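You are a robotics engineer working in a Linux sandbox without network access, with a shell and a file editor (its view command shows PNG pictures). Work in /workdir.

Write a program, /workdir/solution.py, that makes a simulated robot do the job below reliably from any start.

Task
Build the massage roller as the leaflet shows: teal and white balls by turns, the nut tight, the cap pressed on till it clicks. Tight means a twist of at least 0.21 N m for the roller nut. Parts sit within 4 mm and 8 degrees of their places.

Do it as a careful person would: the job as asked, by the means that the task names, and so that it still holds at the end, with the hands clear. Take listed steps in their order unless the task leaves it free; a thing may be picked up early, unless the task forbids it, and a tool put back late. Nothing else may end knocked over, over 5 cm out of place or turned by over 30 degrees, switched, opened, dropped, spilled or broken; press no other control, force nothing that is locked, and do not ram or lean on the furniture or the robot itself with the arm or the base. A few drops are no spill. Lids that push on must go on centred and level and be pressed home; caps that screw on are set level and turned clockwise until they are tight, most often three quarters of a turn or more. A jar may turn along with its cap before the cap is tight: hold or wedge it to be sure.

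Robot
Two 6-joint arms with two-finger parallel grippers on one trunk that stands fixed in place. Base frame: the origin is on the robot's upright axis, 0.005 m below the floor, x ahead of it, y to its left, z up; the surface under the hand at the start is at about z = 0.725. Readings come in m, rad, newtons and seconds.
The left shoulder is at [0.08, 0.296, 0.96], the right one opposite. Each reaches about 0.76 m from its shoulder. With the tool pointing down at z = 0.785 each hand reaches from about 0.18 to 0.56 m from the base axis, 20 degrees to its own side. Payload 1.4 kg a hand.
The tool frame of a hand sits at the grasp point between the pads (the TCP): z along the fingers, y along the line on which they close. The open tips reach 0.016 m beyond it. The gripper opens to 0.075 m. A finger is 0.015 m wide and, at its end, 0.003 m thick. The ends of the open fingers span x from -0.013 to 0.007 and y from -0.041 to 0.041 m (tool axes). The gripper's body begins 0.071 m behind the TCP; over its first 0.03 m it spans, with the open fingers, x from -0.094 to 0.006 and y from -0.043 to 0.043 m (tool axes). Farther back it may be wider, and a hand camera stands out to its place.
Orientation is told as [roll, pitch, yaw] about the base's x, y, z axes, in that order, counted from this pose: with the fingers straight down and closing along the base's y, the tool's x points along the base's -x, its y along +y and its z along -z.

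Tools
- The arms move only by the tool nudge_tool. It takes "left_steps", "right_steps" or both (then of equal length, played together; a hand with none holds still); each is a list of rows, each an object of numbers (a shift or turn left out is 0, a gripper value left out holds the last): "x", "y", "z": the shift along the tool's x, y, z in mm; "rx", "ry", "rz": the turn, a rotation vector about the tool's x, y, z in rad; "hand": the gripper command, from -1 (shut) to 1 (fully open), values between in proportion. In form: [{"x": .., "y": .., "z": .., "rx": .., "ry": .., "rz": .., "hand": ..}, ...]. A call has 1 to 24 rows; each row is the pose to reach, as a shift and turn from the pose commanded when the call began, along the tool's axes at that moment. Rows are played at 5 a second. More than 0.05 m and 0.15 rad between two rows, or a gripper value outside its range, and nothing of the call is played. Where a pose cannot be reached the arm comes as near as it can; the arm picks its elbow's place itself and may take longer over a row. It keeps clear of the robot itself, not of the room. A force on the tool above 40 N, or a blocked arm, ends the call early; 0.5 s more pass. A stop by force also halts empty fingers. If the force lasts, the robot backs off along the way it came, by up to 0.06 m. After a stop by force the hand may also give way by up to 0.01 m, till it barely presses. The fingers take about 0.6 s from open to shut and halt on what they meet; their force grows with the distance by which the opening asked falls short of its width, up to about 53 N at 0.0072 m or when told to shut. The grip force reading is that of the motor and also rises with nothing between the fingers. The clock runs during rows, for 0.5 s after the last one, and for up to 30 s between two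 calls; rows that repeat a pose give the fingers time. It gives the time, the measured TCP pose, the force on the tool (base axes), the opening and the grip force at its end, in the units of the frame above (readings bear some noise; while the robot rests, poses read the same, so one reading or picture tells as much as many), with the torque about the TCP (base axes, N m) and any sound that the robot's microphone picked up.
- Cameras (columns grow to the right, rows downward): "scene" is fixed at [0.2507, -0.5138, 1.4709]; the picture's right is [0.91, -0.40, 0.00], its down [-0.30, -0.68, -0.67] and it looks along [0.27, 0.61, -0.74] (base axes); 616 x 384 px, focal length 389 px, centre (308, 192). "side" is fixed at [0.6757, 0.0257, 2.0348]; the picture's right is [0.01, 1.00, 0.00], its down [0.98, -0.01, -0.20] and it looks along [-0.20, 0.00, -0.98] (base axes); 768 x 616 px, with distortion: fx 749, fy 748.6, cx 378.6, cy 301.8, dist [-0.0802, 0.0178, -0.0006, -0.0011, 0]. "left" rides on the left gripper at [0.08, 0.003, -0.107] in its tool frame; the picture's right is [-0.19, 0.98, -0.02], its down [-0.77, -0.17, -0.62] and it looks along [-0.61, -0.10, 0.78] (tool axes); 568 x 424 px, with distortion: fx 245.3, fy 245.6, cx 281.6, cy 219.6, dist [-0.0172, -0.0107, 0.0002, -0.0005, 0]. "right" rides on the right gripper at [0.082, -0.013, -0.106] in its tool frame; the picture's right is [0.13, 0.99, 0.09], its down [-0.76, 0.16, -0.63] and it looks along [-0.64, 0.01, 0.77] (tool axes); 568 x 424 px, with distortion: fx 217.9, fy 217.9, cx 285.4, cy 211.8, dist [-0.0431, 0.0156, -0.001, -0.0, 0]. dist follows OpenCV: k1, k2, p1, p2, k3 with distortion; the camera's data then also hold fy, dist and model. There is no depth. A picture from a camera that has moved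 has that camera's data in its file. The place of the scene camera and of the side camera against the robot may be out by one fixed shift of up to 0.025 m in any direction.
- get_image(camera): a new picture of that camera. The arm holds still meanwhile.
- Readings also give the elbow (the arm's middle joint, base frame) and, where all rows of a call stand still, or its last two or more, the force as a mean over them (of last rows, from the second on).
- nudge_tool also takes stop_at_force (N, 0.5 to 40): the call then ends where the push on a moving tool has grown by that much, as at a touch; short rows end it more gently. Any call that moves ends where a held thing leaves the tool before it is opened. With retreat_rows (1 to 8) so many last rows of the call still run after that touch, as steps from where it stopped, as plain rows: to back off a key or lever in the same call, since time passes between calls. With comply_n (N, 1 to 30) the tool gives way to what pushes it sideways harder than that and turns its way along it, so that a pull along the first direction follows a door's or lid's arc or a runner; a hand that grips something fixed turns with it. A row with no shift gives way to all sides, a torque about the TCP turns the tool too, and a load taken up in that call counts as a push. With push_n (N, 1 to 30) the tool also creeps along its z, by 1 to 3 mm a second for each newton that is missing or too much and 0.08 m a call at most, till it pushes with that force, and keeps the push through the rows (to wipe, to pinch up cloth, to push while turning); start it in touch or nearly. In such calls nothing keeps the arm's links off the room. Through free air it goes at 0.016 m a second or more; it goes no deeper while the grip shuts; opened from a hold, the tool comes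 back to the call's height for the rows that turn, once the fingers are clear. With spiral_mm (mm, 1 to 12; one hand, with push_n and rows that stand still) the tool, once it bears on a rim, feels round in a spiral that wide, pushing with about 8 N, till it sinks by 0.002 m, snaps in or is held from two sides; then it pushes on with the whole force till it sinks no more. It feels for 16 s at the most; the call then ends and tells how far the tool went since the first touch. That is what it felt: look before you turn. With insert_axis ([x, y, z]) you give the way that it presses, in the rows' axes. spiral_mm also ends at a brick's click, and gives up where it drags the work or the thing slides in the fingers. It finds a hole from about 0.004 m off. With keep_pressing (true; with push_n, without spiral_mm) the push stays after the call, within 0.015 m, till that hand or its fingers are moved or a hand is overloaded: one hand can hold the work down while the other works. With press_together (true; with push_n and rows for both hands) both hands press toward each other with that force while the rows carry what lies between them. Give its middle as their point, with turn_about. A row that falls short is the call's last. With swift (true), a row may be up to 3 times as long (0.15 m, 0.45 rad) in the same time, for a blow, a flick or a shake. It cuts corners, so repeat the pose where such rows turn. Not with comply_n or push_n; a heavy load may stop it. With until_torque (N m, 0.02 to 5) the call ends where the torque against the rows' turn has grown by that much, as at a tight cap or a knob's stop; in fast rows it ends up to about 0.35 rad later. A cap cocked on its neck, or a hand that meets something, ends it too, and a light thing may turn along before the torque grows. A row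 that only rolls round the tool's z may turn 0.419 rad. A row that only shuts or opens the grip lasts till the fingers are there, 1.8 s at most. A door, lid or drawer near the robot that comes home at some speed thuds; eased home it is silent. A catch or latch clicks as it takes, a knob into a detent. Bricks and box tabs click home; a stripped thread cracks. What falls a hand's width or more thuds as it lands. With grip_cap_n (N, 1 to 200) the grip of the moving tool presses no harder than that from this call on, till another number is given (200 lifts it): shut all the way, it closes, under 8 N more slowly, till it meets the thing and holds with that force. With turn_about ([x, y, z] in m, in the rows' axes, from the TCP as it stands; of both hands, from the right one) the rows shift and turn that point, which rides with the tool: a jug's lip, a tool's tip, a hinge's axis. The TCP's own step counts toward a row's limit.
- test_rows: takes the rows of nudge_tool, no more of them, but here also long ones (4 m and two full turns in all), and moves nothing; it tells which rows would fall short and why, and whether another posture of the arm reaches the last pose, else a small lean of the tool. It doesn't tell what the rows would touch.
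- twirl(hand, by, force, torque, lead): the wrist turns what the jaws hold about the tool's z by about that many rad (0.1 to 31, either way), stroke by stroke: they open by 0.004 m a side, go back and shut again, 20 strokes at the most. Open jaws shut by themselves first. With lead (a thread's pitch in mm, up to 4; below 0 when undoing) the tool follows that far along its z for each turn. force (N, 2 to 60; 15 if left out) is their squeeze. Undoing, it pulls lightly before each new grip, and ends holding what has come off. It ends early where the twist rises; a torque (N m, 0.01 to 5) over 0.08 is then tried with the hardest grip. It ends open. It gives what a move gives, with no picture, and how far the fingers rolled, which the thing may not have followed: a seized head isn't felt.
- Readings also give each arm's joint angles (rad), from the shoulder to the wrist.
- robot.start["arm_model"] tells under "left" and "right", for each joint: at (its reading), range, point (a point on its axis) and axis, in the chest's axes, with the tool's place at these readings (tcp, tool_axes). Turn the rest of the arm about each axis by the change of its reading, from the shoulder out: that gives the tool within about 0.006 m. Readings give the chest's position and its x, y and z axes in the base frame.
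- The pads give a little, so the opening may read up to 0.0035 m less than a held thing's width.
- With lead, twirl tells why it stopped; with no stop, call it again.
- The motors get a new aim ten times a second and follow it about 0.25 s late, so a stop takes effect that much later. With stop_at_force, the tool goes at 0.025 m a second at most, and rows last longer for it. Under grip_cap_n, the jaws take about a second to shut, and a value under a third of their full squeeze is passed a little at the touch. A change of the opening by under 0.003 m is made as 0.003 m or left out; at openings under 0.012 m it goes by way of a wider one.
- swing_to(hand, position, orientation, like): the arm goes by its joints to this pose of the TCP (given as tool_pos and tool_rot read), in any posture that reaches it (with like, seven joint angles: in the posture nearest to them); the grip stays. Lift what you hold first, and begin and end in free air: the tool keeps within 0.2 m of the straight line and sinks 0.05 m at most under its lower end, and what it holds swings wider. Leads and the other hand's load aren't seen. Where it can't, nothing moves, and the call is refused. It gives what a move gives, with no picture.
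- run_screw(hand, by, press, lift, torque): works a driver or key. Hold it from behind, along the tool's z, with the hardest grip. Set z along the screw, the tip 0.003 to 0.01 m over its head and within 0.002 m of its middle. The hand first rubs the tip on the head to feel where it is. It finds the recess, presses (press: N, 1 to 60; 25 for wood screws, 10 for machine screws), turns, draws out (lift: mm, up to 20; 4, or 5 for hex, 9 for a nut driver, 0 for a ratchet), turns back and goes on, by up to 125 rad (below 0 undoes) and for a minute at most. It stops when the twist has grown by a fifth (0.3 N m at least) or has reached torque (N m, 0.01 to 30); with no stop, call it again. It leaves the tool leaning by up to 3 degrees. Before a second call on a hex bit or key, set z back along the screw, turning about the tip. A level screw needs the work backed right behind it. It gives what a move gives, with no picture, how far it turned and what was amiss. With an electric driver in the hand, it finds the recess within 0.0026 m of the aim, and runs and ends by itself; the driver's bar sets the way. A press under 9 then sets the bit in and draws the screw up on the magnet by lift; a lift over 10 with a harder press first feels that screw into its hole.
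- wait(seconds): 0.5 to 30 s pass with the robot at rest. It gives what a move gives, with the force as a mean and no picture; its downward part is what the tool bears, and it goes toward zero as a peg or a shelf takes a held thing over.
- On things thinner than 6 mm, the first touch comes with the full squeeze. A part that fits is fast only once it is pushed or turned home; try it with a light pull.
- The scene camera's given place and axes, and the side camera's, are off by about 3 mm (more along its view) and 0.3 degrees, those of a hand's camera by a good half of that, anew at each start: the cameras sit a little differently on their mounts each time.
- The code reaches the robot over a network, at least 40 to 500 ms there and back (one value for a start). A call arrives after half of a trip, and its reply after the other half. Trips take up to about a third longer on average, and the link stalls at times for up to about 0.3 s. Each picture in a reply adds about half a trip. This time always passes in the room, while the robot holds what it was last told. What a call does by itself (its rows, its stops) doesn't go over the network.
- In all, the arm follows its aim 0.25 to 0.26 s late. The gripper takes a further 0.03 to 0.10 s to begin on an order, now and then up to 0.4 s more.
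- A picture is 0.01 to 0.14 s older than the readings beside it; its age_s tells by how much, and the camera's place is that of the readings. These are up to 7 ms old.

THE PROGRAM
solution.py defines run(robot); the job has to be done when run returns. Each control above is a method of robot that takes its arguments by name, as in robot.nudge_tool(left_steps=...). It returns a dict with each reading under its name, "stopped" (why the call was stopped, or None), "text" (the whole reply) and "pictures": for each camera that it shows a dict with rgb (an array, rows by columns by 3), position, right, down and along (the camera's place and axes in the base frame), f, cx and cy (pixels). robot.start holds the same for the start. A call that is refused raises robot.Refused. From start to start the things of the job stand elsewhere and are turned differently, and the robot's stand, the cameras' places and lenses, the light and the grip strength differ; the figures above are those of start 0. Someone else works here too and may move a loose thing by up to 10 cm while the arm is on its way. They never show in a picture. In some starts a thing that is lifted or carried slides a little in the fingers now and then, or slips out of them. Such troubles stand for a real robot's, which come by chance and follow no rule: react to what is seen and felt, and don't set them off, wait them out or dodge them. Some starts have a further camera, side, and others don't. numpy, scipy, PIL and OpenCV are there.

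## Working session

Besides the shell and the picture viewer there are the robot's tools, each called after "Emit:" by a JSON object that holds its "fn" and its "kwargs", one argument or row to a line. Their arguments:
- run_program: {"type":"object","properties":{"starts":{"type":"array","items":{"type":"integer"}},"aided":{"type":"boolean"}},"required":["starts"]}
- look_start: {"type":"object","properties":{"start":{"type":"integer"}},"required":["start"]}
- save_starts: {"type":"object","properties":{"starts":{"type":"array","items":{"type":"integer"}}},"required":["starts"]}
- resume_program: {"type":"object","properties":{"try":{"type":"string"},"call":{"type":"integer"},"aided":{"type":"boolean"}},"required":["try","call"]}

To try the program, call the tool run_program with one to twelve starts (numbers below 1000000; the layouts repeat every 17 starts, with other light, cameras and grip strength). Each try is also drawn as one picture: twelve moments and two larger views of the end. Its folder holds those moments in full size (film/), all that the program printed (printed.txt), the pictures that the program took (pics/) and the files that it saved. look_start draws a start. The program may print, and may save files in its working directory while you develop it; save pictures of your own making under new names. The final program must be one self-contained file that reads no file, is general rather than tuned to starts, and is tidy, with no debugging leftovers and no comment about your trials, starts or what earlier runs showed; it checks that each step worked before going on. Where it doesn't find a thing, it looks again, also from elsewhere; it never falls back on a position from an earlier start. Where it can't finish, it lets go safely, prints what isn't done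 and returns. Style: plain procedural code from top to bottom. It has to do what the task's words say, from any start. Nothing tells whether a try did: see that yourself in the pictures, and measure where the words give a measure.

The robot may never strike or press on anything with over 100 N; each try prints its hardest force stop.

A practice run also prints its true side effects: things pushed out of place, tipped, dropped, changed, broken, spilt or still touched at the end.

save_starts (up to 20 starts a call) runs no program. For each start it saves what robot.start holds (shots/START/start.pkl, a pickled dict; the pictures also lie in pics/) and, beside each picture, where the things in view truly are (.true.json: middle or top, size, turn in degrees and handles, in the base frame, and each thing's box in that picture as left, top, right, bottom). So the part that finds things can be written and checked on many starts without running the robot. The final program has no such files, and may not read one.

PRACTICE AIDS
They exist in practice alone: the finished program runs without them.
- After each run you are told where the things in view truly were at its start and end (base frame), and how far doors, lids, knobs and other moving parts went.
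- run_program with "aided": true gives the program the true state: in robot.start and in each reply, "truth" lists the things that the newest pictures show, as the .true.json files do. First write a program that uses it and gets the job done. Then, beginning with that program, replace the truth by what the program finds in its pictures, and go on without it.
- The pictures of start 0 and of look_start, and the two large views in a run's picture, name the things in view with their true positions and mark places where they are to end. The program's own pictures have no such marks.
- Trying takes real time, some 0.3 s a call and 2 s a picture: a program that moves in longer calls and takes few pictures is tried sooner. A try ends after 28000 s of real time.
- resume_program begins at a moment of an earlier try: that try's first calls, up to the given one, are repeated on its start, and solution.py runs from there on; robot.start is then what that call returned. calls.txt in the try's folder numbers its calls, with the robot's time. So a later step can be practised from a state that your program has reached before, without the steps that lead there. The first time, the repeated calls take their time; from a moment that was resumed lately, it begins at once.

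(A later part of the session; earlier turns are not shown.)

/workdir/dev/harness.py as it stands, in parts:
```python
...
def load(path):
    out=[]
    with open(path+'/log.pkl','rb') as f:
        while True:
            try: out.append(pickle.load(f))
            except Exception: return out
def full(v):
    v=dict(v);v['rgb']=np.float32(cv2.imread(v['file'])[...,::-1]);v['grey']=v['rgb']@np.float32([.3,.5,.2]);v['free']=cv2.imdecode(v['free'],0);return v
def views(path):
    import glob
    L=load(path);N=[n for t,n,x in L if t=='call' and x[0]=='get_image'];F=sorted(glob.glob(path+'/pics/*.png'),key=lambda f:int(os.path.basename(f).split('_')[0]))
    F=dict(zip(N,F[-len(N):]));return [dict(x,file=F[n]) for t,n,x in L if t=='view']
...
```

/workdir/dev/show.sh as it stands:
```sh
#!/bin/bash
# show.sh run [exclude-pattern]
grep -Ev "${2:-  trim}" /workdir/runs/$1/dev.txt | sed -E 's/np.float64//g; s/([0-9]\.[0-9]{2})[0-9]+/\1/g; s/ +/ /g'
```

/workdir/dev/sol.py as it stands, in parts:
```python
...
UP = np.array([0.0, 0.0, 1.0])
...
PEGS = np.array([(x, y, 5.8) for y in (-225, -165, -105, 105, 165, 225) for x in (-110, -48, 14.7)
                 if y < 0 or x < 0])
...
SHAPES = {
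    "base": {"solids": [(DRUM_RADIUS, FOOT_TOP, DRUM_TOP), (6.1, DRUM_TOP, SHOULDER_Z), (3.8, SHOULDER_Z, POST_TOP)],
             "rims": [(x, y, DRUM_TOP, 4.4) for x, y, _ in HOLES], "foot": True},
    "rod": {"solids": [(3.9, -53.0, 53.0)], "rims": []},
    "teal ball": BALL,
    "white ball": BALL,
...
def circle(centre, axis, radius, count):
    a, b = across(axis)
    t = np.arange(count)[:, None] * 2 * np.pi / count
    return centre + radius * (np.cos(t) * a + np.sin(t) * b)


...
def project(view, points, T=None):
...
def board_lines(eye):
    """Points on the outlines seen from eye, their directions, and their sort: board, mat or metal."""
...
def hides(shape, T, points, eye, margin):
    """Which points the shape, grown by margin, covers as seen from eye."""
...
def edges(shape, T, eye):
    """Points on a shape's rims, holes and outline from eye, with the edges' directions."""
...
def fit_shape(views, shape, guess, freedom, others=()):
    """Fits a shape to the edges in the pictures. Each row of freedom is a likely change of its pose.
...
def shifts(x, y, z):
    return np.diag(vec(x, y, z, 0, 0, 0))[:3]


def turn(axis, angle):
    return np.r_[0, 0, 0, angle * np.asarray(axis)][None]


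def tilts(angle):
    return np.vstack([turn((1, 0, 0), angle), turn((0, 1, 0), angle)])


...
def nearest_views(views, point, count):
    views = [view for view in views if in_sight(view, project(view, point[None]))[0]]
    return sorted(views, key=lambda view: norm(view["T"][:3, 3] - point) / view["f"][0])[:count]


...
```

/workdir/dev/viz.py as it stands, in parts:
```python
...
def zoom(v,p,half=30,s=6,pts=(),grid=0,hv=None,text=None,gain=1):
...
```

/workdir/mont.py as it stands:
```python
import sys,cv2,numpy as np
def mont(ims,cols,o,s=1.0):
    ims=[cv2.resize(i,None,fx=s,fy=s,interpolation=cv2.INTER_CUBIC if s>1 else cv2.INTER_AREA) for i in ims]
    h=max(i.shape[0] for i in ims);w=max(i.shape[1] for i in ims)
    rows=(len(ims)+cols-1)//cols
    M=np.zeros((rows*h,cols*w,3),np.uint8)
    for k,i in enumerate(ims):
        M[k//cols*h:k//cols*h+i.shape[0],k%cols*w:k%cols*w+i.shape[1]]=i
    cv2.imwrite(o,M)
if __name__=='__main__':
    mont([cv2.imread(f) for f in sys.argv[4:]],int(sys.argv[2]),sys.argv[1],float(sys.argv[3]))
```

```bash
cd /workdir && ls runs | tail -8; dev/show.sh 022_start4 'MARK|NUT|  turn|  trim|  base' | sed 's/array//g' | cut -c1-190 | sed -n '1,200p' | awk '/PLAN.*cap/{f=1} f' | head -90
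```

```text
017_start8
018_start8
019_start8
020_start8
021_start8
022_start1
022_start2
022_start4
[466 1067] PLAN ('right', 'cap', ([ 9.71, -261. , 1.39]), (1.0), ([ 0. , 0. , 165.3]), ([ 0.45, -1.26, 0.63, 5. , 3.46]))
[468 1073] pick 50 0.37 [-1.23 -1.93 0.11] 123.0 True
[470 1077] pick 28 0.38 [-0.01 -0.42 0.03] 111.0 True
[472 1080] pick 0 0.34 [ 0.09 -0.15 0.02] 107.0 True
[473 1082] gap 15.8 [-0.66 -0.44 1.37]
[479 1099] held 0.51 [ 1.39 0.75 1.9 -3.95 11.37 -0.1 ] wide 0.01 [ -1. 0. 0. -12. 9. 0.] [290, 236]
[482 1104] held 0.53 [ 0.03 -0.18 -0.11 1.4 7.99 0.07] wide 0.01 [ -1. 1. 0. -13. 3. 0.] [280, 219]
[483 1107] trimmed by [-0.65 0.77 -0.91] over 5.01 mouth [ -0.39 -0.42 166.33]
[483 1107] sink [ -0.08 -0.51 170.43] -3.8 [ 2. -2. -3. 1. -9. 1.]
[484 1109] sink [ -0.29 -1.77 165.58] 0.2 [ 2. 23. -3. 0. -1. 1.]
[485 1111] sink [ -0.09 -2.29 165.31] 1.8 [ 1. 33. -1. -1. -0. 0.]
[486 1112] sink [ 0.09 -2.11 164.79] 2.8 [-0. 39. 5. -5. -0. -0.]
[486 1112] FEEL (1.2, 3) [ 0.09 -2.11 164.79]
[487 1117] sink [ 1.09 -1.53 164.88] 2.6 [-0. 38. 6. -1. -0. -0.]
[487 1117] FEEL (3, 5) [ 1.09 -1.53 164.88]
[488 1121] sink [ 1.49 -1.12 164.9 ] 2.4 [ 1. 37. 7. 0. 4. 0.]
[489 1123] sink [ 1.68 -0.78 164.67] 4.0 [-0. 47. -1. 0. 0. -0.]
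[490 1124] sink [ 2.42 -0.06 164.21] 5.0 [-1. 53. 2. 0. -0. -1.]
[490 1124] RETRY [ 2.42 -0.06 164.21] [ -0.39 -0.42 166.33]
[493 1127] held 0.49 [ 0.1 -0.06 0.05 1.67 4.68 0.11] wide 0.11 [ 1. 0. 1. -143. 190. 4.] [290, 235]
[493 1127] SLID 0.60 0.49 [-1.26 -0.32 -0.84 -0. 0.24 0. ]
[496 1132] held 0.60 [-0.24 0.28 -0.07 1.48 -1.36 -0.01] wide 0.00 [-0. 0. 0. 2. -3. 0.] [279, 171]
[496 1132] trimmed by [0. 0. 0.] over 6.59 mouth [ -0.24 -0.72 166.19]
[496 1132] sink [ 0.41 -0.78 172.78] -7.9 [ -5. -30. 18. -21. -10. 7.]
[497 1136] sink [ -0.57 -0.27 167.38] 0.1 [-2. 19. -4. 2. -0. 2.]
[498 1138] sink [ -0.87 0.56 166.92] 1.6 [-2. 28. -1. -1. -0. -0.]
[499 1139] sink [ -0.72 1.02 166.7 ] 3.1 [-0. 38. -1. -0. 0. -1.]
[499 1139] FEEL (1.2, 3) [ -0.72 1.02 166.7 ]
[500 1144] sink [ 1.42 2.08 166.45] 2.5 [-0. 34. -1. 12. 2. 0.]
[500 1144] FEEL (3, 5) [ 1.42 2.08 166.45]
[501 1148] sink [ 3.42 2.76 162.56] 0.6 [-0. 23. -1. 24. 1. -0.]
[502 1150] sink [ 3.16 3.6 160.98] 0.9 [-2. 25. -0. -1. -1. -1.]
[503 1152] sink [ 3.14 3.94 158.6 ] 0.9 [-1. 25. -1. 1. -0. 0.]
[505 1152] held 0.53 [-0.35 0.44 -0.05 0.84 -2.47 -0.01] wide 0.00 [-0. 0. 0. 2. -3. 0.] [267, 168]
[505 1152] entered [ 4.33 3.46 -5.92]
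[505 1152] RETRY [ 4.09 2.74 160.27] [ -0.24 -0.72 166.19]
[508 1156] held 0.58 [-0.27 0.36 0.02 0.15 0.84 0. ] wide -0.00 [ 0. -0. 0. -0. -0. -0.] [286, 163]
[511 1160] held 0.61 [ 0.02 -0. 0.03 2.19 0.78 -0. ] wide 0.00 [ 0. -0. -0. 0. -1. 0.] [278, 176]
[514 1167] trimmed by [-0.63 1.96 0.1 ] over 6.98 mouth [ -0.5 -0.38 166.22]
[516 1167] held 0.61 [ 0.08 -0.1 0.01 0.69 -0.43 -0.01] wide -0.00 [ 0. 0. -0. -1. 0. -0.] [280, 157]
[516 1167] trimmed by [0. 0. 0.] over 7.39 mouth [ -0.3 -0.49 166.26]
[516 1167] sink [ 0.4 -0.03 173.65] -3.1 [-1. -0. -1. 20. 7. 0.]
[517 1171] sink [ -0.26 -0.01 168.91] 0.2 [-0. 20. -2. -0. 1. -0.]
[518 1172] sink [ -0.43 0.08 167.83] 1.4 [ 0. 28. -1. -2. 2. 0.]
[519 1174] sink [ 0.29 0.14 167.74] 2.9 [ 0. 37. -1. 2. -0. -0.]
[519 1174] FEEL (1.2, 3) [ 0.29 0.14 167.74]
[520 1178] sink [ 2.04 1.9 167.24] 2.2 [-1. 33. -1. 13. -1. -1.]
[521 1180] sink [ 3.13 3.5 159.02] 0.3 [-0. 21. 3. 8. 6. 0.]
[523 1180] held 0.56 [-0.08 0.05 -0.09 1.37 0.03 -0.03] wide -0.06 [ -0. -0. -1. -118. 154. 2.] [267, 166]
[523 1180] entered [ 4.2 3.33 -6.35]
[523 1180] RETRY [ 3.89 2.84 159.91] [ -0.3 -0.49 166.26]
[526 1184] held 0.59 [-0.02 0.02 0. 1.06 0.81 -0. ] wide -0.00 [ 0. 0. -0. -0. 0. -0.] [289, 174]
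[529 1188] held 0.61 [0.01 0.02 0.05 0.62 2.37 0. ] wide 0.00 [ 0. -0. -0. -2. 2. -0.] [280, 170]
[530 1192] trimmed by [ 0.08 0.23 -0.92] over 6.71 mouth [ -0.74 -0.14 166.27]
[530 1192] sink [ 0.09 -0.07 172.06] -3.5 [ 1. -2. -3. -13. -11. -0.]
[531 1194] sink [ -0.78 -0.37 167.91] 0.5 [-1. 22. -2. -2. -1. 0.]
[532 1195] sink [ -0.5 -0.54 166.73] 1.6 [ 1. 29. 0. -1. 1. -0.]
[533 1197] sink [ 0.47 -0.38 166.65] 3.1 [ 0. 38. -2. 4. -0. -0.]
[533 1197] FEEL (1.2, 3) [ 0.47 -0.38 166.65]
[534 1202] sink [ 2.3 1.33 165.94] 2.2 [-1. 33. -1. 15. -1. -0.]
[535 1203] sink [ 2.9 2.79 158.01] 0.7 [ 0. 24. -0. 9. 7. -0.]
[537 1203] held 0.56 [-0. -0.02 -0.04 0.6 -0.69 -0.03] wide -0.00 [-0. 0. 0. 1. -1. 0.] [267, 177]
[537 1203] entered [ 4.52 3.33 -6.32]
[537 1203] RETRY [ 3.78 3.2 159.95] [ -0.74 -0.14 166.27]
[540 1207] held 0.60 [ 0.13 -0.13 0.07 -0.82 -1.36 0.01] wide -0.00 [ 0. -0. -0. 0. -0. -0.] [289, 184]
[543 1212] held 0.60 [-0.09 0.13 0.02 -0.1 0.52 -0. ] wide 0.00 [ 0. -0. 0. -1. 1. -0.] [280, 172]
[545 1217] trimmed by [0.75 1.21 0.03] over 6.59 mouth [ -0.58 -0.51 166.3 ]
[545 1217] sink [ 0.09 -0.39 172.92] -3.2 [ -0. -1. -1. -22. -1. -0.]
[546 1219] sink [ -0.58 -0.19 168.8 ] 0.3 [-1. 21. -1. -1. -1. 0.]
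[547 1220] sink [ -0.82 -0.31 167.01] 1.4 [ 0. 27. -1. -2. 1. 0.]
[548 1222] sink [ -0.24 -0.54 166.69] 2.9 [ 1. 37. -1. 1. -1. -1.]
[548 1222] FEEL (1.2, 3) [ -0.24 -0.54 166.69]
[549 1226] sink [ 1.44 1.19 166.1 ] 2.1 [-1. 32. -0. 11. 1. -0.]
[550 1228] sink [ 3.27 1.67 164.7 ] 2.8 [ 1. 36. -0. 7. 2. 0.]
[550 1228] FEEL (3, 5) [ 3.27 1.67 164.7 ]
[551 1233] sink [ 3.04 2.36 158.03] 0.4 [-2. 22. -0. 13. -2. -0.]
[553 1233] held 0.57 [-0.02 -0.03 -0.11 0.46 -0.03 -0.01] wide -0.09 [ -1. 0. -1. -125. 167. -1.] [269, 168]
[553 1233] entered [ 4.4 3.41 -6.45]
[553 1233] RETRY [ 3.83 2.9 159.85] [ -0.58 -0.51 166.3 ]
[556 1237] held 0.60 [ 0.08 -0.08 0.03 -0.95 -1.37 0.02] wide 0.00 [-0. 0. -0. 1. 2. -0.] [289, 170]
[559 1241] held 0.58 [-0.06 0.1 0.04 -0.48 1.61 -0.02] wide 0.00 [-0. -0. -0. -2. 3. -0.] [282, 161]
[560 1245] trimmed by [1.81 0.64 0.25] over 4.45 mouth [ -0.53 -0.86 166.19]
[562 1245] held 0.61 [ 0.05 -0.01 0.1 1.52 -1.3 0.03] wide 0.00 [ 0. -0. 0. 0. -4. 0.] [280, 169]
[562 1245] trimmed by [0. 0. 0.] over 5.56 mouth [ -0.46 -0.69 166.16]
[562 1245] sink [ 0.19 -0.35 171.73] -3.5 [ -1. -3. -1. -15. 9. 0.]
[563 1248] sink [ -0.5 0.47 170.4 ] 1.4 [-2. 27. -3. -0. 1. -0.]
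[564 1250] sink [ -0.75 0.4 167.87] 2.1 [ 0. 32. -1. -1. 1. -0.]
[565 1251] sink [ -0.25 0.53 167.52] 3.5 [ 0. 41. -0. 0. -0. 0.]
[565 1251] FEEL (1.2, 3) [ -0.25 0.53 167.52]
[566 1256] sink [ 2.62 2.91 161.89] 0.7 [ 0. 23. 0. 22. 6. -0.]
```

```bash
cd /workdir && cat dev/viz.py dev/t23.py
```

```text
import sys,pickle;sys.path.insert(0,'/workdir/dev');sys.path.insert(0,'/workdir')
import os;os.environ['OMP_NUM_THREADS']=os.environ['OPENBLAS_NUM_THREADS']='1'
from sol import *
from mont import mont
np.set_printoptions(suppress=True,linewidth=170,precision=2)
def frame(v,p):
    d=unit(p-v['T'][:3,3]);r=unit(np.cross(d,UP));return r,np.cross(r,d),d
def zoom(v,p,half=30,s=6,pts=(),grid=0,hv=None,text=None,gain=1):
    p=vec(*p);r,u,d=frame(v,p);hv=hv or half
    a=(np.arange(int(2*half*s))+.5)/s-half;b=(np.arange(int(2*hv*s))+.5)/s-hv
    P=p+a[None,:,None]*r-b[:,None,None]*u
    im=cv2.remap(np.float32(v['rgb']),np.float32(project(v,P)),None,cv2.INTER_CUBIC)
    im=np.ascontiguousarray(np.uint8(np.clip(im*gain,0,255))[...,::-1]);e=v['T'][:3,3];D=norm(p-e)
    for k,X in enumerate(pts):
        X=np.reshape(X,(-1,3))-e;X=X*(D/(X@d))[:,None]
        for x,y in zip((X@r+half)*s-.5,(hv-X@u)*s-.5):
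            if abs(x)<5e3 and abs(y)<5e3:cv2.circle(im,(int(x*16),int(y*16)),10,[(0,0,255),(0,255,0),(255,0,255),(0,255,255),(255,100,0)][k%5],-1,cv2.LINE_AA,4)
    if text is not None:cv2.putText(im,str(text),(3,13),0,.45,(0,255,255),1,cv2.LINE_AA)
    return im
def thaw(v):
    v['rgb']=np.float32(v['rgb']);v['grey']=v['rgb']@LUMA
    if 'free' not in v:v['free']=np.ones(v['grey'].shape,np.uint8)
    return v
from viz import *
import harness as H
ims=[]
for r,ns in(('019',(466,467)),('021',(454,455))):
    V={v['n']:v for v in H.views('runs/%s_start8'%r)}
    vs=[H.full(V[n]) for n in ns]
    for k,z in(('cap',165),('nut',149.7)):
        T,s=fit_shape(vs,SHAPES[k],pose(np.eye(3),(-12.2,9.3,z)),np.vstack([shifts(1,1,1),tilts(.08)]));print(r,k,T[:3,3],T[:3,2],s)
    ims+=[zoom(v,(-12,9,162),22,6,text=v['n'],gain=1.2) for v in vs]
ims+=[zoom(H.full(V[n]),(-12,9,170),22,6,text=n,gain=1.2) for n in sorted(V) if n>455][:6]
mont(ims,5,'v/a.png')
```

```bash
cd /workdir && cat > dev/t24.py <<'E'
from viz import *
import harness as H
V={v['n']:v for v in H.views('runs/022_start4')}
ims=[zoom(H.full(V[n]),(0,0,z),22,6,text=n,gain=1.2) for n,z in((481,178),(482,178),(492,192),(493,192),(495,178),(496,178),(504,166),(505,166),(522,166),(523,166))]
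mont(ims,5,'v/a.png')
E
python3 dev/t24.py
```

```text
(no output)
```

View /workdir/v/a.png

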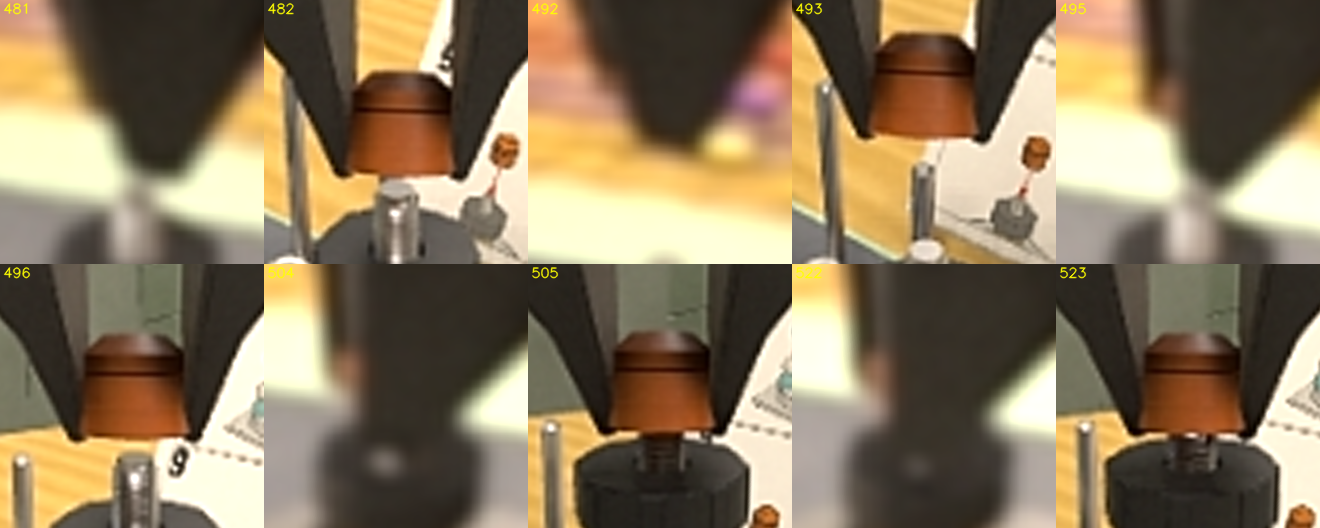

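```bash
cd /workdir && cat > dev/t25.py <<'E'
from viz import *
import harness as H,json,glob
ims=[]
for r in (1,2,4):
    p='runs/022_start%d'%r
    L=H.load(p);V={v['n']:v for v in H.views(p)}
    txt=open(p+'/dev.txt').read().split('\n')
    i=[k for k,l in enumerate(txt) if 'PLAN' in l and "'cap'" in l][0]
    ns=[int(l.split()[0][1:]) for l in txt[i:i+14] if '] pick' in l]
    st=[x for t,n,x in L if t=='state' and n<=ns[0]][-1]
    cap=[q for q in st['loose'] if q['kind']=='cap'][0]
    vs=[H.full(V[n]) for n in ns]
    print(r,ns,cap['T'][:3,3]);print('\n'.join(l for l in txt[i:i+14] if '] pick' in l))
    for v in vs:
        T,s=fit_shape([v],SHAPES['cap'],cap['T'],shifts(1.5,1.5,.01))
        e=edges(SHAPES['cap'],T,v['T'][:3,3])[0];e=e[~hides(SHAPES['cap'],T,e,v['T'][:3,3],-.2)]
        ims.append(zoom(v,T[:3,3],14,11,[e],text=v['n'],gain=1.5));print(T[:3,3],s)
mont(ims,5,'v/a.png')
E
python3 dev/t25.py; ls runs/022_start4; ls shots/4 shots/4/pics; python3 - <<'E'
import json
for s in (1,2,4):
  for t in json.load(open('/workdir/shots/%d/pics/000_scene.true.json'%s)) if True else []:
    if isinstance(t,dict) and 'cap' in str(t.get('name','')):print(t)
E
```

```text
1 [455, 457, 460] [ -25.36 -283.05    0.08]
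[455 757] pick 50 0.6595326538984033 [-0.15 -0.32 -0.01] 130.0 True
[457 760] pick 28 0.6071026877708067 [0.46 0.48 0.05] 95.0 True
[460 764] pick 0 0.5400817233817907 [1.55 0.75 0.26] 65.0 False
[ -25.53 -283.37    0.08] 0.6588704355920221
[ -24.96 -282.89    0.08] 0.6092877732850971
[ -22.77 -282.14    0.08] 0.5479460951518985
2 [490, 492, 494] [  16.56 -291.87    0.5 ]
[490 952] pick 50 0.629049481920442 [-0.28  0.25 -0.03] 106.0 True
[492 955] pick 28 0.5305121664073376 [-0.08  0.01 -0.  ] 101.0 True
[494 958] pick 0 0.4430336747520071 [-0.12 -0.98  0.17] 92.0 True
[  16.27 -291.59    0.5 ] 0.6287714150069733
[  16.2  -291.64    0.5 ] 0.5278613329889644
[  16.16 -292.92    0.5 ] 0.4556953318471754
4 [468, 470, 472] [   9.71 -261.      1.39]
[468 1073] pick 50 0.37796955040516794 [-1.23 -1.93  0.11] 123.0 True
[470 1077] pick 28 0.3822782371598013 [-0.01 -0.42  0.03] 111.0 True
[472 1080] pick 0 0.34034975022874636 [ 0.09 -0.15  0.02] 107.0 True
[   8.5  -263.03    1.39] 0.3773532734945264
[   8.88 -263.3     1.39] 0.38170948823510614
[   9.63 -263.52    1.39] 0.35563979038797006
calls.txt
dev.txt
film
film.png
log.pkl
pics
printed.txt
solution.py
shots/4:
pics
start.pkl

shots/4/pics:
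000_left.json
000_left.png
000_left.true.json
000_right.json
000_right.png
000_right.true.json
000_scene.json
000_scene.png
000_scene.true.json
000_side.json
000_side.png
000_side.true.json
```

View /workdir/v/a.png

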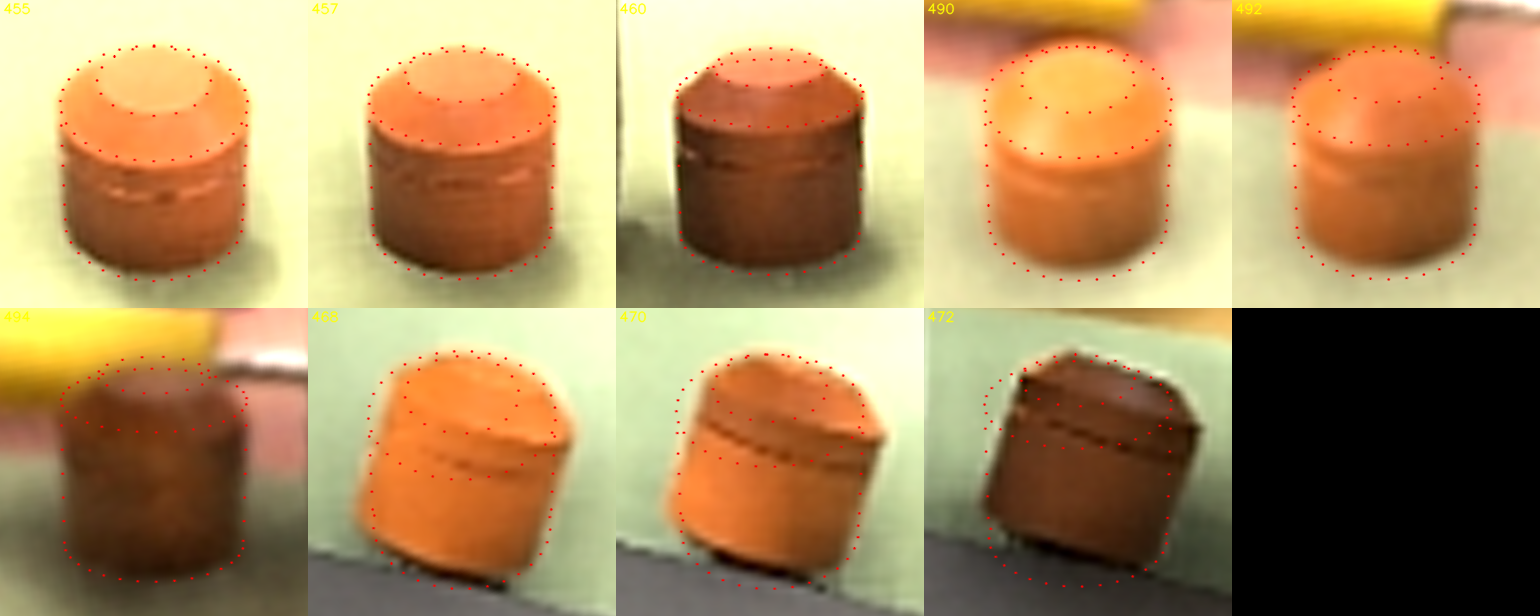

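```bash
cd /workdir && ls shots; python3 - <<'E'
import json,glob
j=json.load(open('shots/4/pics/000_scene.true.json'));print(type(j),list(j)[:5] if isinstance(j,dict) else j[0])
for s in range(17):
  D={}
  for f in glob.glob('shots/%d/pics/*.true.json'%s):
    j=json.load(open(f));j=j['things'] if isinstance(j,dict) and 'things' in j else j
    for t in (j if isinstance(j,list) else [dict(v,name=k) for k,v in j.items()]):D[t['name']]=t
  if s==4:print([v for k,v in D.items() if 'cap' in k]);print(list(D))
E
```

```text
0
1
10
11
12
13
14
15
16
2
3
4
5
6
7
8
9
<class 'dict'> ['time_s', 'things']
[]
['steel rod', 'massage ball']
```

```bash
cd /workdir && head -c 900 shots/4/pics/000_scene.true.json; echo; ls dev; ls runs; ls -la dev/*.pkl 2>/dev/null | head -30
```

```text
{"time_s": 0.0, "things": [{"name": "steel rod", "centre": [0.641, 0.116, 0.772], "size": [0.008, 0.008, 0.106], "yaw": 61.0, "tilt": 0, "foot_top_z": [0.719, 0.826], "box": [344, 128, 348, 166]}, {"name": "steel rod", "centre": [0.651, 0.084, 0.772], "size": [0.008, 0.008, 0.106], "yaw": -62.0, "tilt": 0, "foot_top_z": [0.719, 0.826], "box": [351, 133, 357, 172]}, {"name": "steel rod", "centre": [0.672, 0.026, 0.772], "size": [0.008, 0.008, 0.106], "yaw": 153.0, "tilt": 0, "foot_top_z": [0.719, 0.826], "box": [368, 142, 374, 183]}, {"name": "steel rod", "centre": [0.646, -0.037, 0.772], "size": [0.008, 0.008, 0.106], "yaw": -82.0, "tilt": 0, "foot_top_z": [0.719, 0.826], "box": [368, 157, 375, 199]}, {"name": "massage ball", "centre": [0.55, 0.14, 0.733], "size": [0.031, 0.031, 0.027], "yaw": 111.0, "tilt": 0, "foot_top_z": [0.719, 0.746], "box": [302, 156, 314, 168]}, {"name": "massage
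B.pkl
F.pkl
P_010_start3.pkl
P_010_start5.pkl
V4.pkl
VS.pkl
__pycache__
an1.py
an2.py
an3.py
ba.py
ed.py
harness.py
init.py
kin.py
rect.py
rob.py
show.sh
sol.py
t1.py
t10.py
t11.py
t12.py
t13.py
t14.py
t15.py
t16.py
t17.py
t18.py
t19.py
t2.py
t20.py
t21.py
t22.py
t23.py
t24.py
t25.py
t3.py
t4.py
t5.py
t6.py
t7.py
t8.py
t9.py
trk.py
viz.py
002_start0
003_start0
004_start0
005_start0
005_start1
005_start2
006_start0
007_start0
008_start2
009_start2
010_start10
010_start12
010_start3
010_start5
011_start3
011_start6
012_start6
012_start8
013_start8
014_start8
015_start8
016_start8
017_start8
018_start8
019_start8
020_start8
021_start8
022_start1
022_start2
022_start4
-rw-r--r-- 1 agent agent     2842 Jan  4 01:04 dev/B.pkl
-rw-r--r-- 1 agent agent   298156 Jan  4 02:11 dev/F.pkl
-rw-r--r-- 1 agent agent     4013 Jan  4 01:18 dev/P_010_start3.pkl
-rw-r--r-- 1 agent agent     4013 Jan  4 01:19 dev/P_010_start5.pkl
-rw-r--r-- 1 agent agent 28206311 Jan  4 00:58 dev/V4.pkl
-rw-r--r-- 1 agent agent 24595576 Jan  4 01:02 dev/VS.pkl
```

```bash
cd /workdir && dev/show.sh 022_start4 'zzzz' | grep -E 'SURVEY|PLAN|\] pick|MISHAP|SLID' | sed -E "s/array//g; s/\('(te|wh|ro)'[^)]*\),? ?//g" | cut -c1-220; cat > dev/t26.py <<'E'
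from viz import *
import harness as H,time
p='runs/022_start4'
L=H.load(p);V={v['n']:v for v in H.views(p)}
txt=open(p+'/dev.txt').read().split('\n')
S=[int(l.split()[0][1:]) for l in txt if 'SURVEY' in l]
vs=[H.full(V[n]) for n in V if n<=S[0]][-13:]
st=[x for t,n,x in L if t=='state'][0]
ims=[]
for q in st['loose']:
    if q['kind'] in('cap','disc','nut','washer'):
        k=q['kind'];w=nearest_views(vs,q['T'][:3,3],8);others=[o for o in st['fitted']+st['loose'] if o is not q]
        t=time.time();T=q['T']
        print(k,T[:3,3],T[:3,2],q['support'])
        for it in range(3):
            T,s=fit_shape(w,SHAPES[k],T,np.vstack([shifts(1.5,1.5,1.5),turn(UP,.05),tilts(2.5/SHAPES[k]['solids'][0][0])]),others)
            print('   ',T[:3,3],T[:3,2],s,time.time()-t)
        for v in w[:4]:
            e=edges(SHAPES[k],T,v['T'][:3,3])[0];e=e[~hides(SHAPES[k],T,e,v['T'][:3,3],-.2)]
            h=48 if k=='disc' else 20
            ims.append(zoom(v,T[:3,3],h,120/h,[e],text=v['n'],gain=1.3))
mont(ims,4,'v/a.png')
E
python3 dev/t26.py
```

```text
[39 94] SURVEY 13 20 [('di', 101, -259, 13, (1.0), (0.52)), (0.77)), (0.73)), (0.71)), (0.69)), (0.62)), (0.6)), (0.7)), (0.69)), (0.68)), (0.67)), (0.67)), (0.66)), ('ca', 10, -261, 2, (1.0), (0.44)), ('wa', -88, 11, 4,
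[39 94] PLAN ('right', 'disc', ([ 101.36, -259.35, 12.67]), (0.98), ([ 0., 0., 125.]), ([ 0.45, -1.26, 0.31, 5. , 2.99]))
[41 117] pick 50 0.10 [-0.39 0.42 -0.03] 0.0 True
[42 120] MISHAP
[73 192] SURVEY 13 20 [('di', 101, -259, 13, (1.0), (0.57)), (0.8)), (0.75)), (0.74)), (0.69)), (0.65)), (0.62)), (0.71)), (0.7)), (0.67)), (0.67)), (0.67)), (0.67)), ('ca', 10, -261, 2, (1.0), (0.45)), ('wa', -88, 11, 4
[73 192] PLAN ('right', 'disc', ([ 101.4 , -259.35, 12.73]), (0.98), ([ 0., 0., 125.]), ([ 0.45, -1.26, 0.31, 5. , 3. ]))
[75 216] pick 50 0.12 [-0.86 -0.05 -0.03] 0.0 True
[76 219] MISHAP
[107 291] SURVEY 13 20 [('di', 101, -259, 13, (1.0), (0.56)), (0.78)), (0.75)), (0.74)), (0.72)), (0.62)), (0.61)), (0.72)), (0.7)), (0.69)), (0.69)), (0.69)), (0.69)), ('ca', 10, -261, 1, (1.0), (0.42)), ('wa', -88, 11,
[107 291] PLAN ('right', 'disc', ([ 101.3 , -259.46, 12.81]), (0.98), ([ 0., 0., 125.]), ([ 0.45, -1.1 , 0.47, 5. , 3.05]))
[109 312] pick 50 0.50 [ 5.49 -0.33 0.3 ] 27.0 True
[111 316] pick 28 0.38 [ 4.85 -4.29 0.48] 0.0 True
[118 330] pick 0 0.36 [ 1.5 -1.24 0.19] 0.0 True
[124 347] SLID 0.52 0.24 [ 4.2 0.4 -7.56 -0.02 -0.02 -0.03]
[150 396] PLAN ('right', 'washer', ([-87.78, 11.13, 3.99]), (1.0), ([ 0., 0., 135.]), ([0.45, 1.41, 0.16, 5. , 6.1 ]))
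[152 402] pick 50 0.72 [-0.4 -0.36 -0.03] 144.0 False
[154 406] pick 28 0.73 [ 0.01 -0.08 -0.01] 146.0 True
[157 411] pick 0 0.73 [-0.08 1.09 0.12] 132.0 True
[189 479] PLAN ('right', 'nut', ([ 7.96, -185.26, 10.74]), (1.0), ([ 0. , 0. , 156.8]), ([0.45, 0.94, 0.47, 5. , 2.47]))
[191 484] pick 50 0.54 [0.07 0.46 0.03] 259.0 True
[193 487] pick 28 0.52 [ 0.1 -0.15 -0.01] 248.0 True
[195 491] pick 0 0.53 [0.44 0.15 0.05] 204.0 True
[466 1067] PLAN ('right', 'cap', ([ 9.71, -261. , 1.39]), (1.0), ([ 0. , 0. , 165.3]), ([ 0.45, -1.26, 0.63, 5. , 3.46]))
[468 1073] pick 50 0.37 [-1.23 -1.93 0.11] 123.0 True
[470 1077] pick 28 0.38 [-0.01 -0.42 0.03] 111.0 True
[472 1080] pick 0 0.34 [ 0.09 -0.15 0.02] 107.0 True
[493 1127] SLID 0.60 0.49 [-1.26 -0.32 -0.84 -0. 0.24 0. ]
[571 1263] MISHAP
[612 1362] SURVEY 12 17 [(0.77)), (0.75)), (0.73)), (0.72)), (0.67)), (0.64)), (0.7)), (0.68)), (0.67)), (0.67)), (0.66)), (0.65)), ('ca', -144, 64, 8, (1.0), (0.7)), (0.68)), (0.68)), (0.64)), (0.6))]
[612 1362] PLAN ('right', 'cap', ([-144.31, 63.64, 8.3 ]), (1.0), ([ 0. , 0. , 165.3]), ([0.45, 0.94, 0.63, 5. , 3.25]))
[614 1380] pick 50 0.63 [-0.53 -0.57 -0.05] 157.0 True
[616 1383] pick 28 0.64 [-0.03 0.02 0. ] 150.0 True
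[618 1387] pick 0 0.58 [ 0.04 -0.07 -0. ] 112.0 True
disc [ 101.36 -259.35   12.67] [-0.02 -0.15  0.99] 0.5173385721568934
    [ 101.2  -259.41   12.89] [-0.02 -0.16  0.99] 0.5197811308354057 0.3429720401763916
    [ 101.14 -259.43   12.96] [-0.02 -0.16  0.99] 0.5199390622018403 0.4930706024169922
    [ 101.16 -259.42   12.95] [-0.02 -0.16  0.99] 0.5194347370810966 0.6313397884368896
cap [   9.64 -261.06    1.68] [0. 0. 1.] 0.43939952307223035
    [   8.67 -260.54    3.88] [-0.11 -0.48  0.87] 0.6614917048979357 0.06208634376525879
    [   8.59 -260.53    3.95] [-0.11 -0.49  0.86] 0.6650992585518205 0.12513160705566406
    [   8.59 -260.53    3.96] [-0.11 -0.49  0.86] 0.6647575267884221 0.18678617477416992
washer [-87.8   11.1    3.98] [0. 0. 1.] 0.8168618284581578
    [-87.68  11.13   4.  ] [-0.04 -0.01  1.  ] 0.8218186524662036 0.07696986198425293
    [-87.67  11.12   4.02] [-0.04 -0.01  1.  ] 0.8230584946265039 0.14769649505615234
    [-87.67  11.12   4.01] [-0.04 -0.01  1.  ] 0.8225334310227722 0.21989035606384277
nut [   7.92 -185.32   10.68] [0. 0. 1.] 0.7001826204445564
    [   7.9  -185.36   10.68] [0.01 0.02 1.  ] 0.7037020695049654 0.08458614349365234
    [   7.9  -185.36   10.69] [0.01 0.02 1.  ] 0.7045948201765245 0.16858911514282227
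    [   7.9  -185.36   10.69] [0.01 0.02 1.  ] 0.7040372289269562 0.2505669593811035
```

View /workdir/v/a.png

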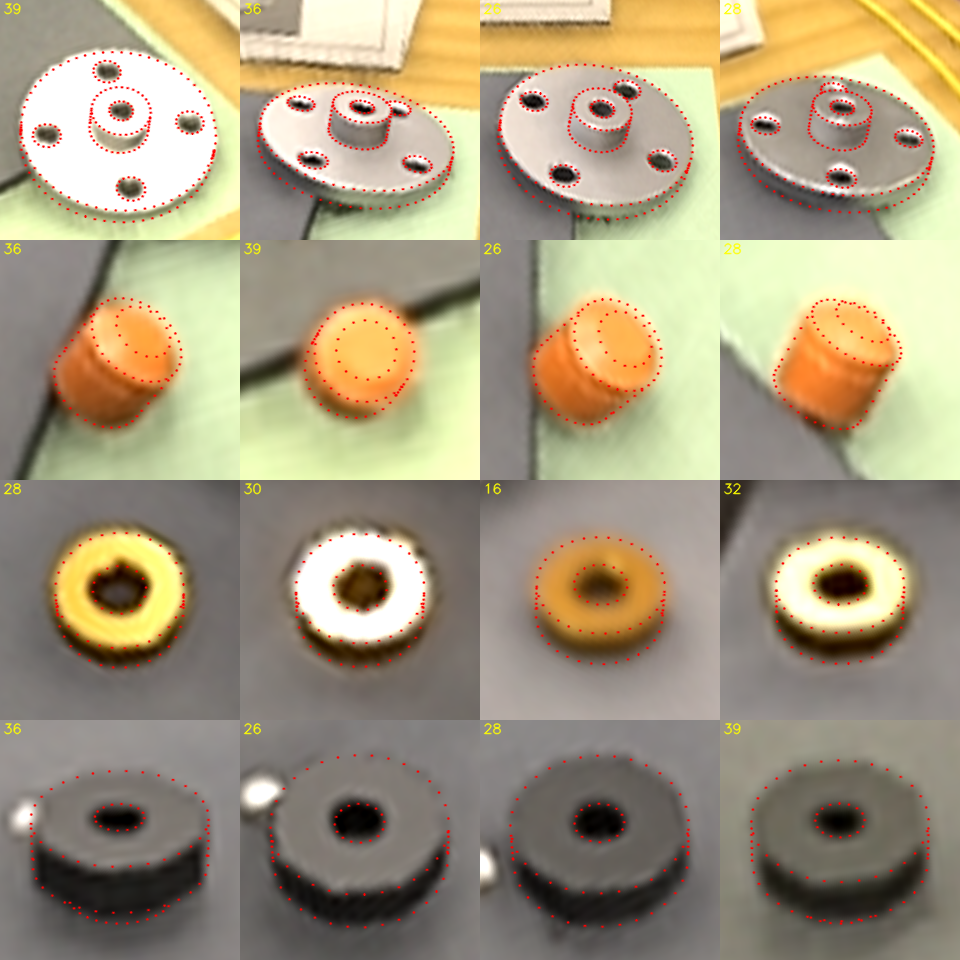

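```bash
cd /workdir && cat >> dev/viz.py <<'E'
def over(v,parts=(),s=1.0,T=None):
    im=np.ascontiguousarray(np.uint8(np.clip(v['rgb']*(0.6+0.4*v['free'][...,None]),0,255))[...,::-1]);im=cv2.resize(im,None,fx=s,fy=s)
    T=v['T'] if T is None else T;eye=T[:3,3]
    P=[(np.vstack([board_lines(eye)[0],PEGS]),(0,0,255))]
    for q in parts:
        e=edges(SHAPES[q['kind']],q['T'],eye)[0];P.append((e[~hides(SHAPES[q['kind']],q['T'],e,eye,-.2)],(255,0,0)))
    for X,c in P:
        if len(X):
          for x,y in (project(v,X,T)+.5)*s-.5:
            if abs(x)<5e3 and abs(y)<5e3:cv2.circle(im,(int(x*16),int(y*16)),10,c,-1,cv2.LINE_AA,4)
    cv2.putText(im,'%s %s'%(v.get('n'),v.get('score')),(3,13),0,.45,(0,255,255),1,cv2.LINE_AA)
    return im
E
cat > dev/t27.py <<'E'
from viz import *
import harness as H,time
p='runs/'+sys.argv[1]
L=H.load(p);V={v['n']:v for v in H.views(p)}
ims=[]
for n in map(int,sys.argv[2:]):
    st=([x for t,m,x in L if t=='state' and m<=n] or [x for t,m,x in L if t=='state'][:1])[-1]
    ims.append(over(H.full(V[n]),st['fitted']+st['loose']))
mont(ims,3,'v/a.png')
E
python3 dev/t27.py 022_start4 41 75 109 111 118 468;  dev/show.sh 022_start4 zzz | sed -n '/^\[107 /,/^\[124 /p' | cut -c1-170 | tail -22
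```

```text
[107 291] base 0.60 [0.01 0.12] -3
[107 291] SURVEY 13 20 [('di', 101, -259, 13, (1.0), (0.56)), ('te', -117, -183, 14, (1.0), (0.78)), ('te', -30, -91, 15, (1.0), (0.75)), ('te', -58, -139, 15, (1.0), (0.
[107 291] MARK part cpu 60
[107 291] PLAN ('right', 'disc', array([ 101.3 , -259.46, 12.81]), (0.98), array([ 0., 0., 125.]), array([ 0.45, -1.1 , 0.47, 5. , 3.05]))
[109 312] pick 50 0.50 [ 5.49 -0.33 0.3 ] 27.0 True
[111 316] pick 28 0.38 [ 4.85 -4.29 0.48] 0.0 True
[111 316] trim [ 3.6 -2.04] [ 1.22 12.41 11.48 -29.15 8.94 10.07]
[112 319] trim [-2.27 0.21] [ 1.48 1.52 -0.71 -19.59 13.74 0.5 ]
[113 322] trim [-1.7 0.11] [ -3.7 27.88 -14.65 -12.27 -10.73 -12.69]
[114 324] trim [-1.66 -0.56] [-1.37 0.76 0.51 18.52 -0.79 -0.65]
[115 326] trim [-1.48 -0.41] [ 0.38 0.07 -0.08 24.55 0.13 -0.65]
[116 328] trim [-1.48 -0.41] [ 0. 0. 0. 30.63 0. 0. ]
[117 330] trim [-0.58 -0.91] [-0.88 0.22 1.17 31.36 -0.2 0.95]
[118 330] pick 0 0.36 [ 1.5 -1.24 0.19] 0.0 True
[119 332] gap 21.5 [-2.12 -0.07 2.75]
[124 347] held 0.24 [ 1.99 0.1 -0.5 -15.97 -22.6 11.03] wide 0.27 [-9. -3. 5. 24. 10. 28.] [311, 197]
```

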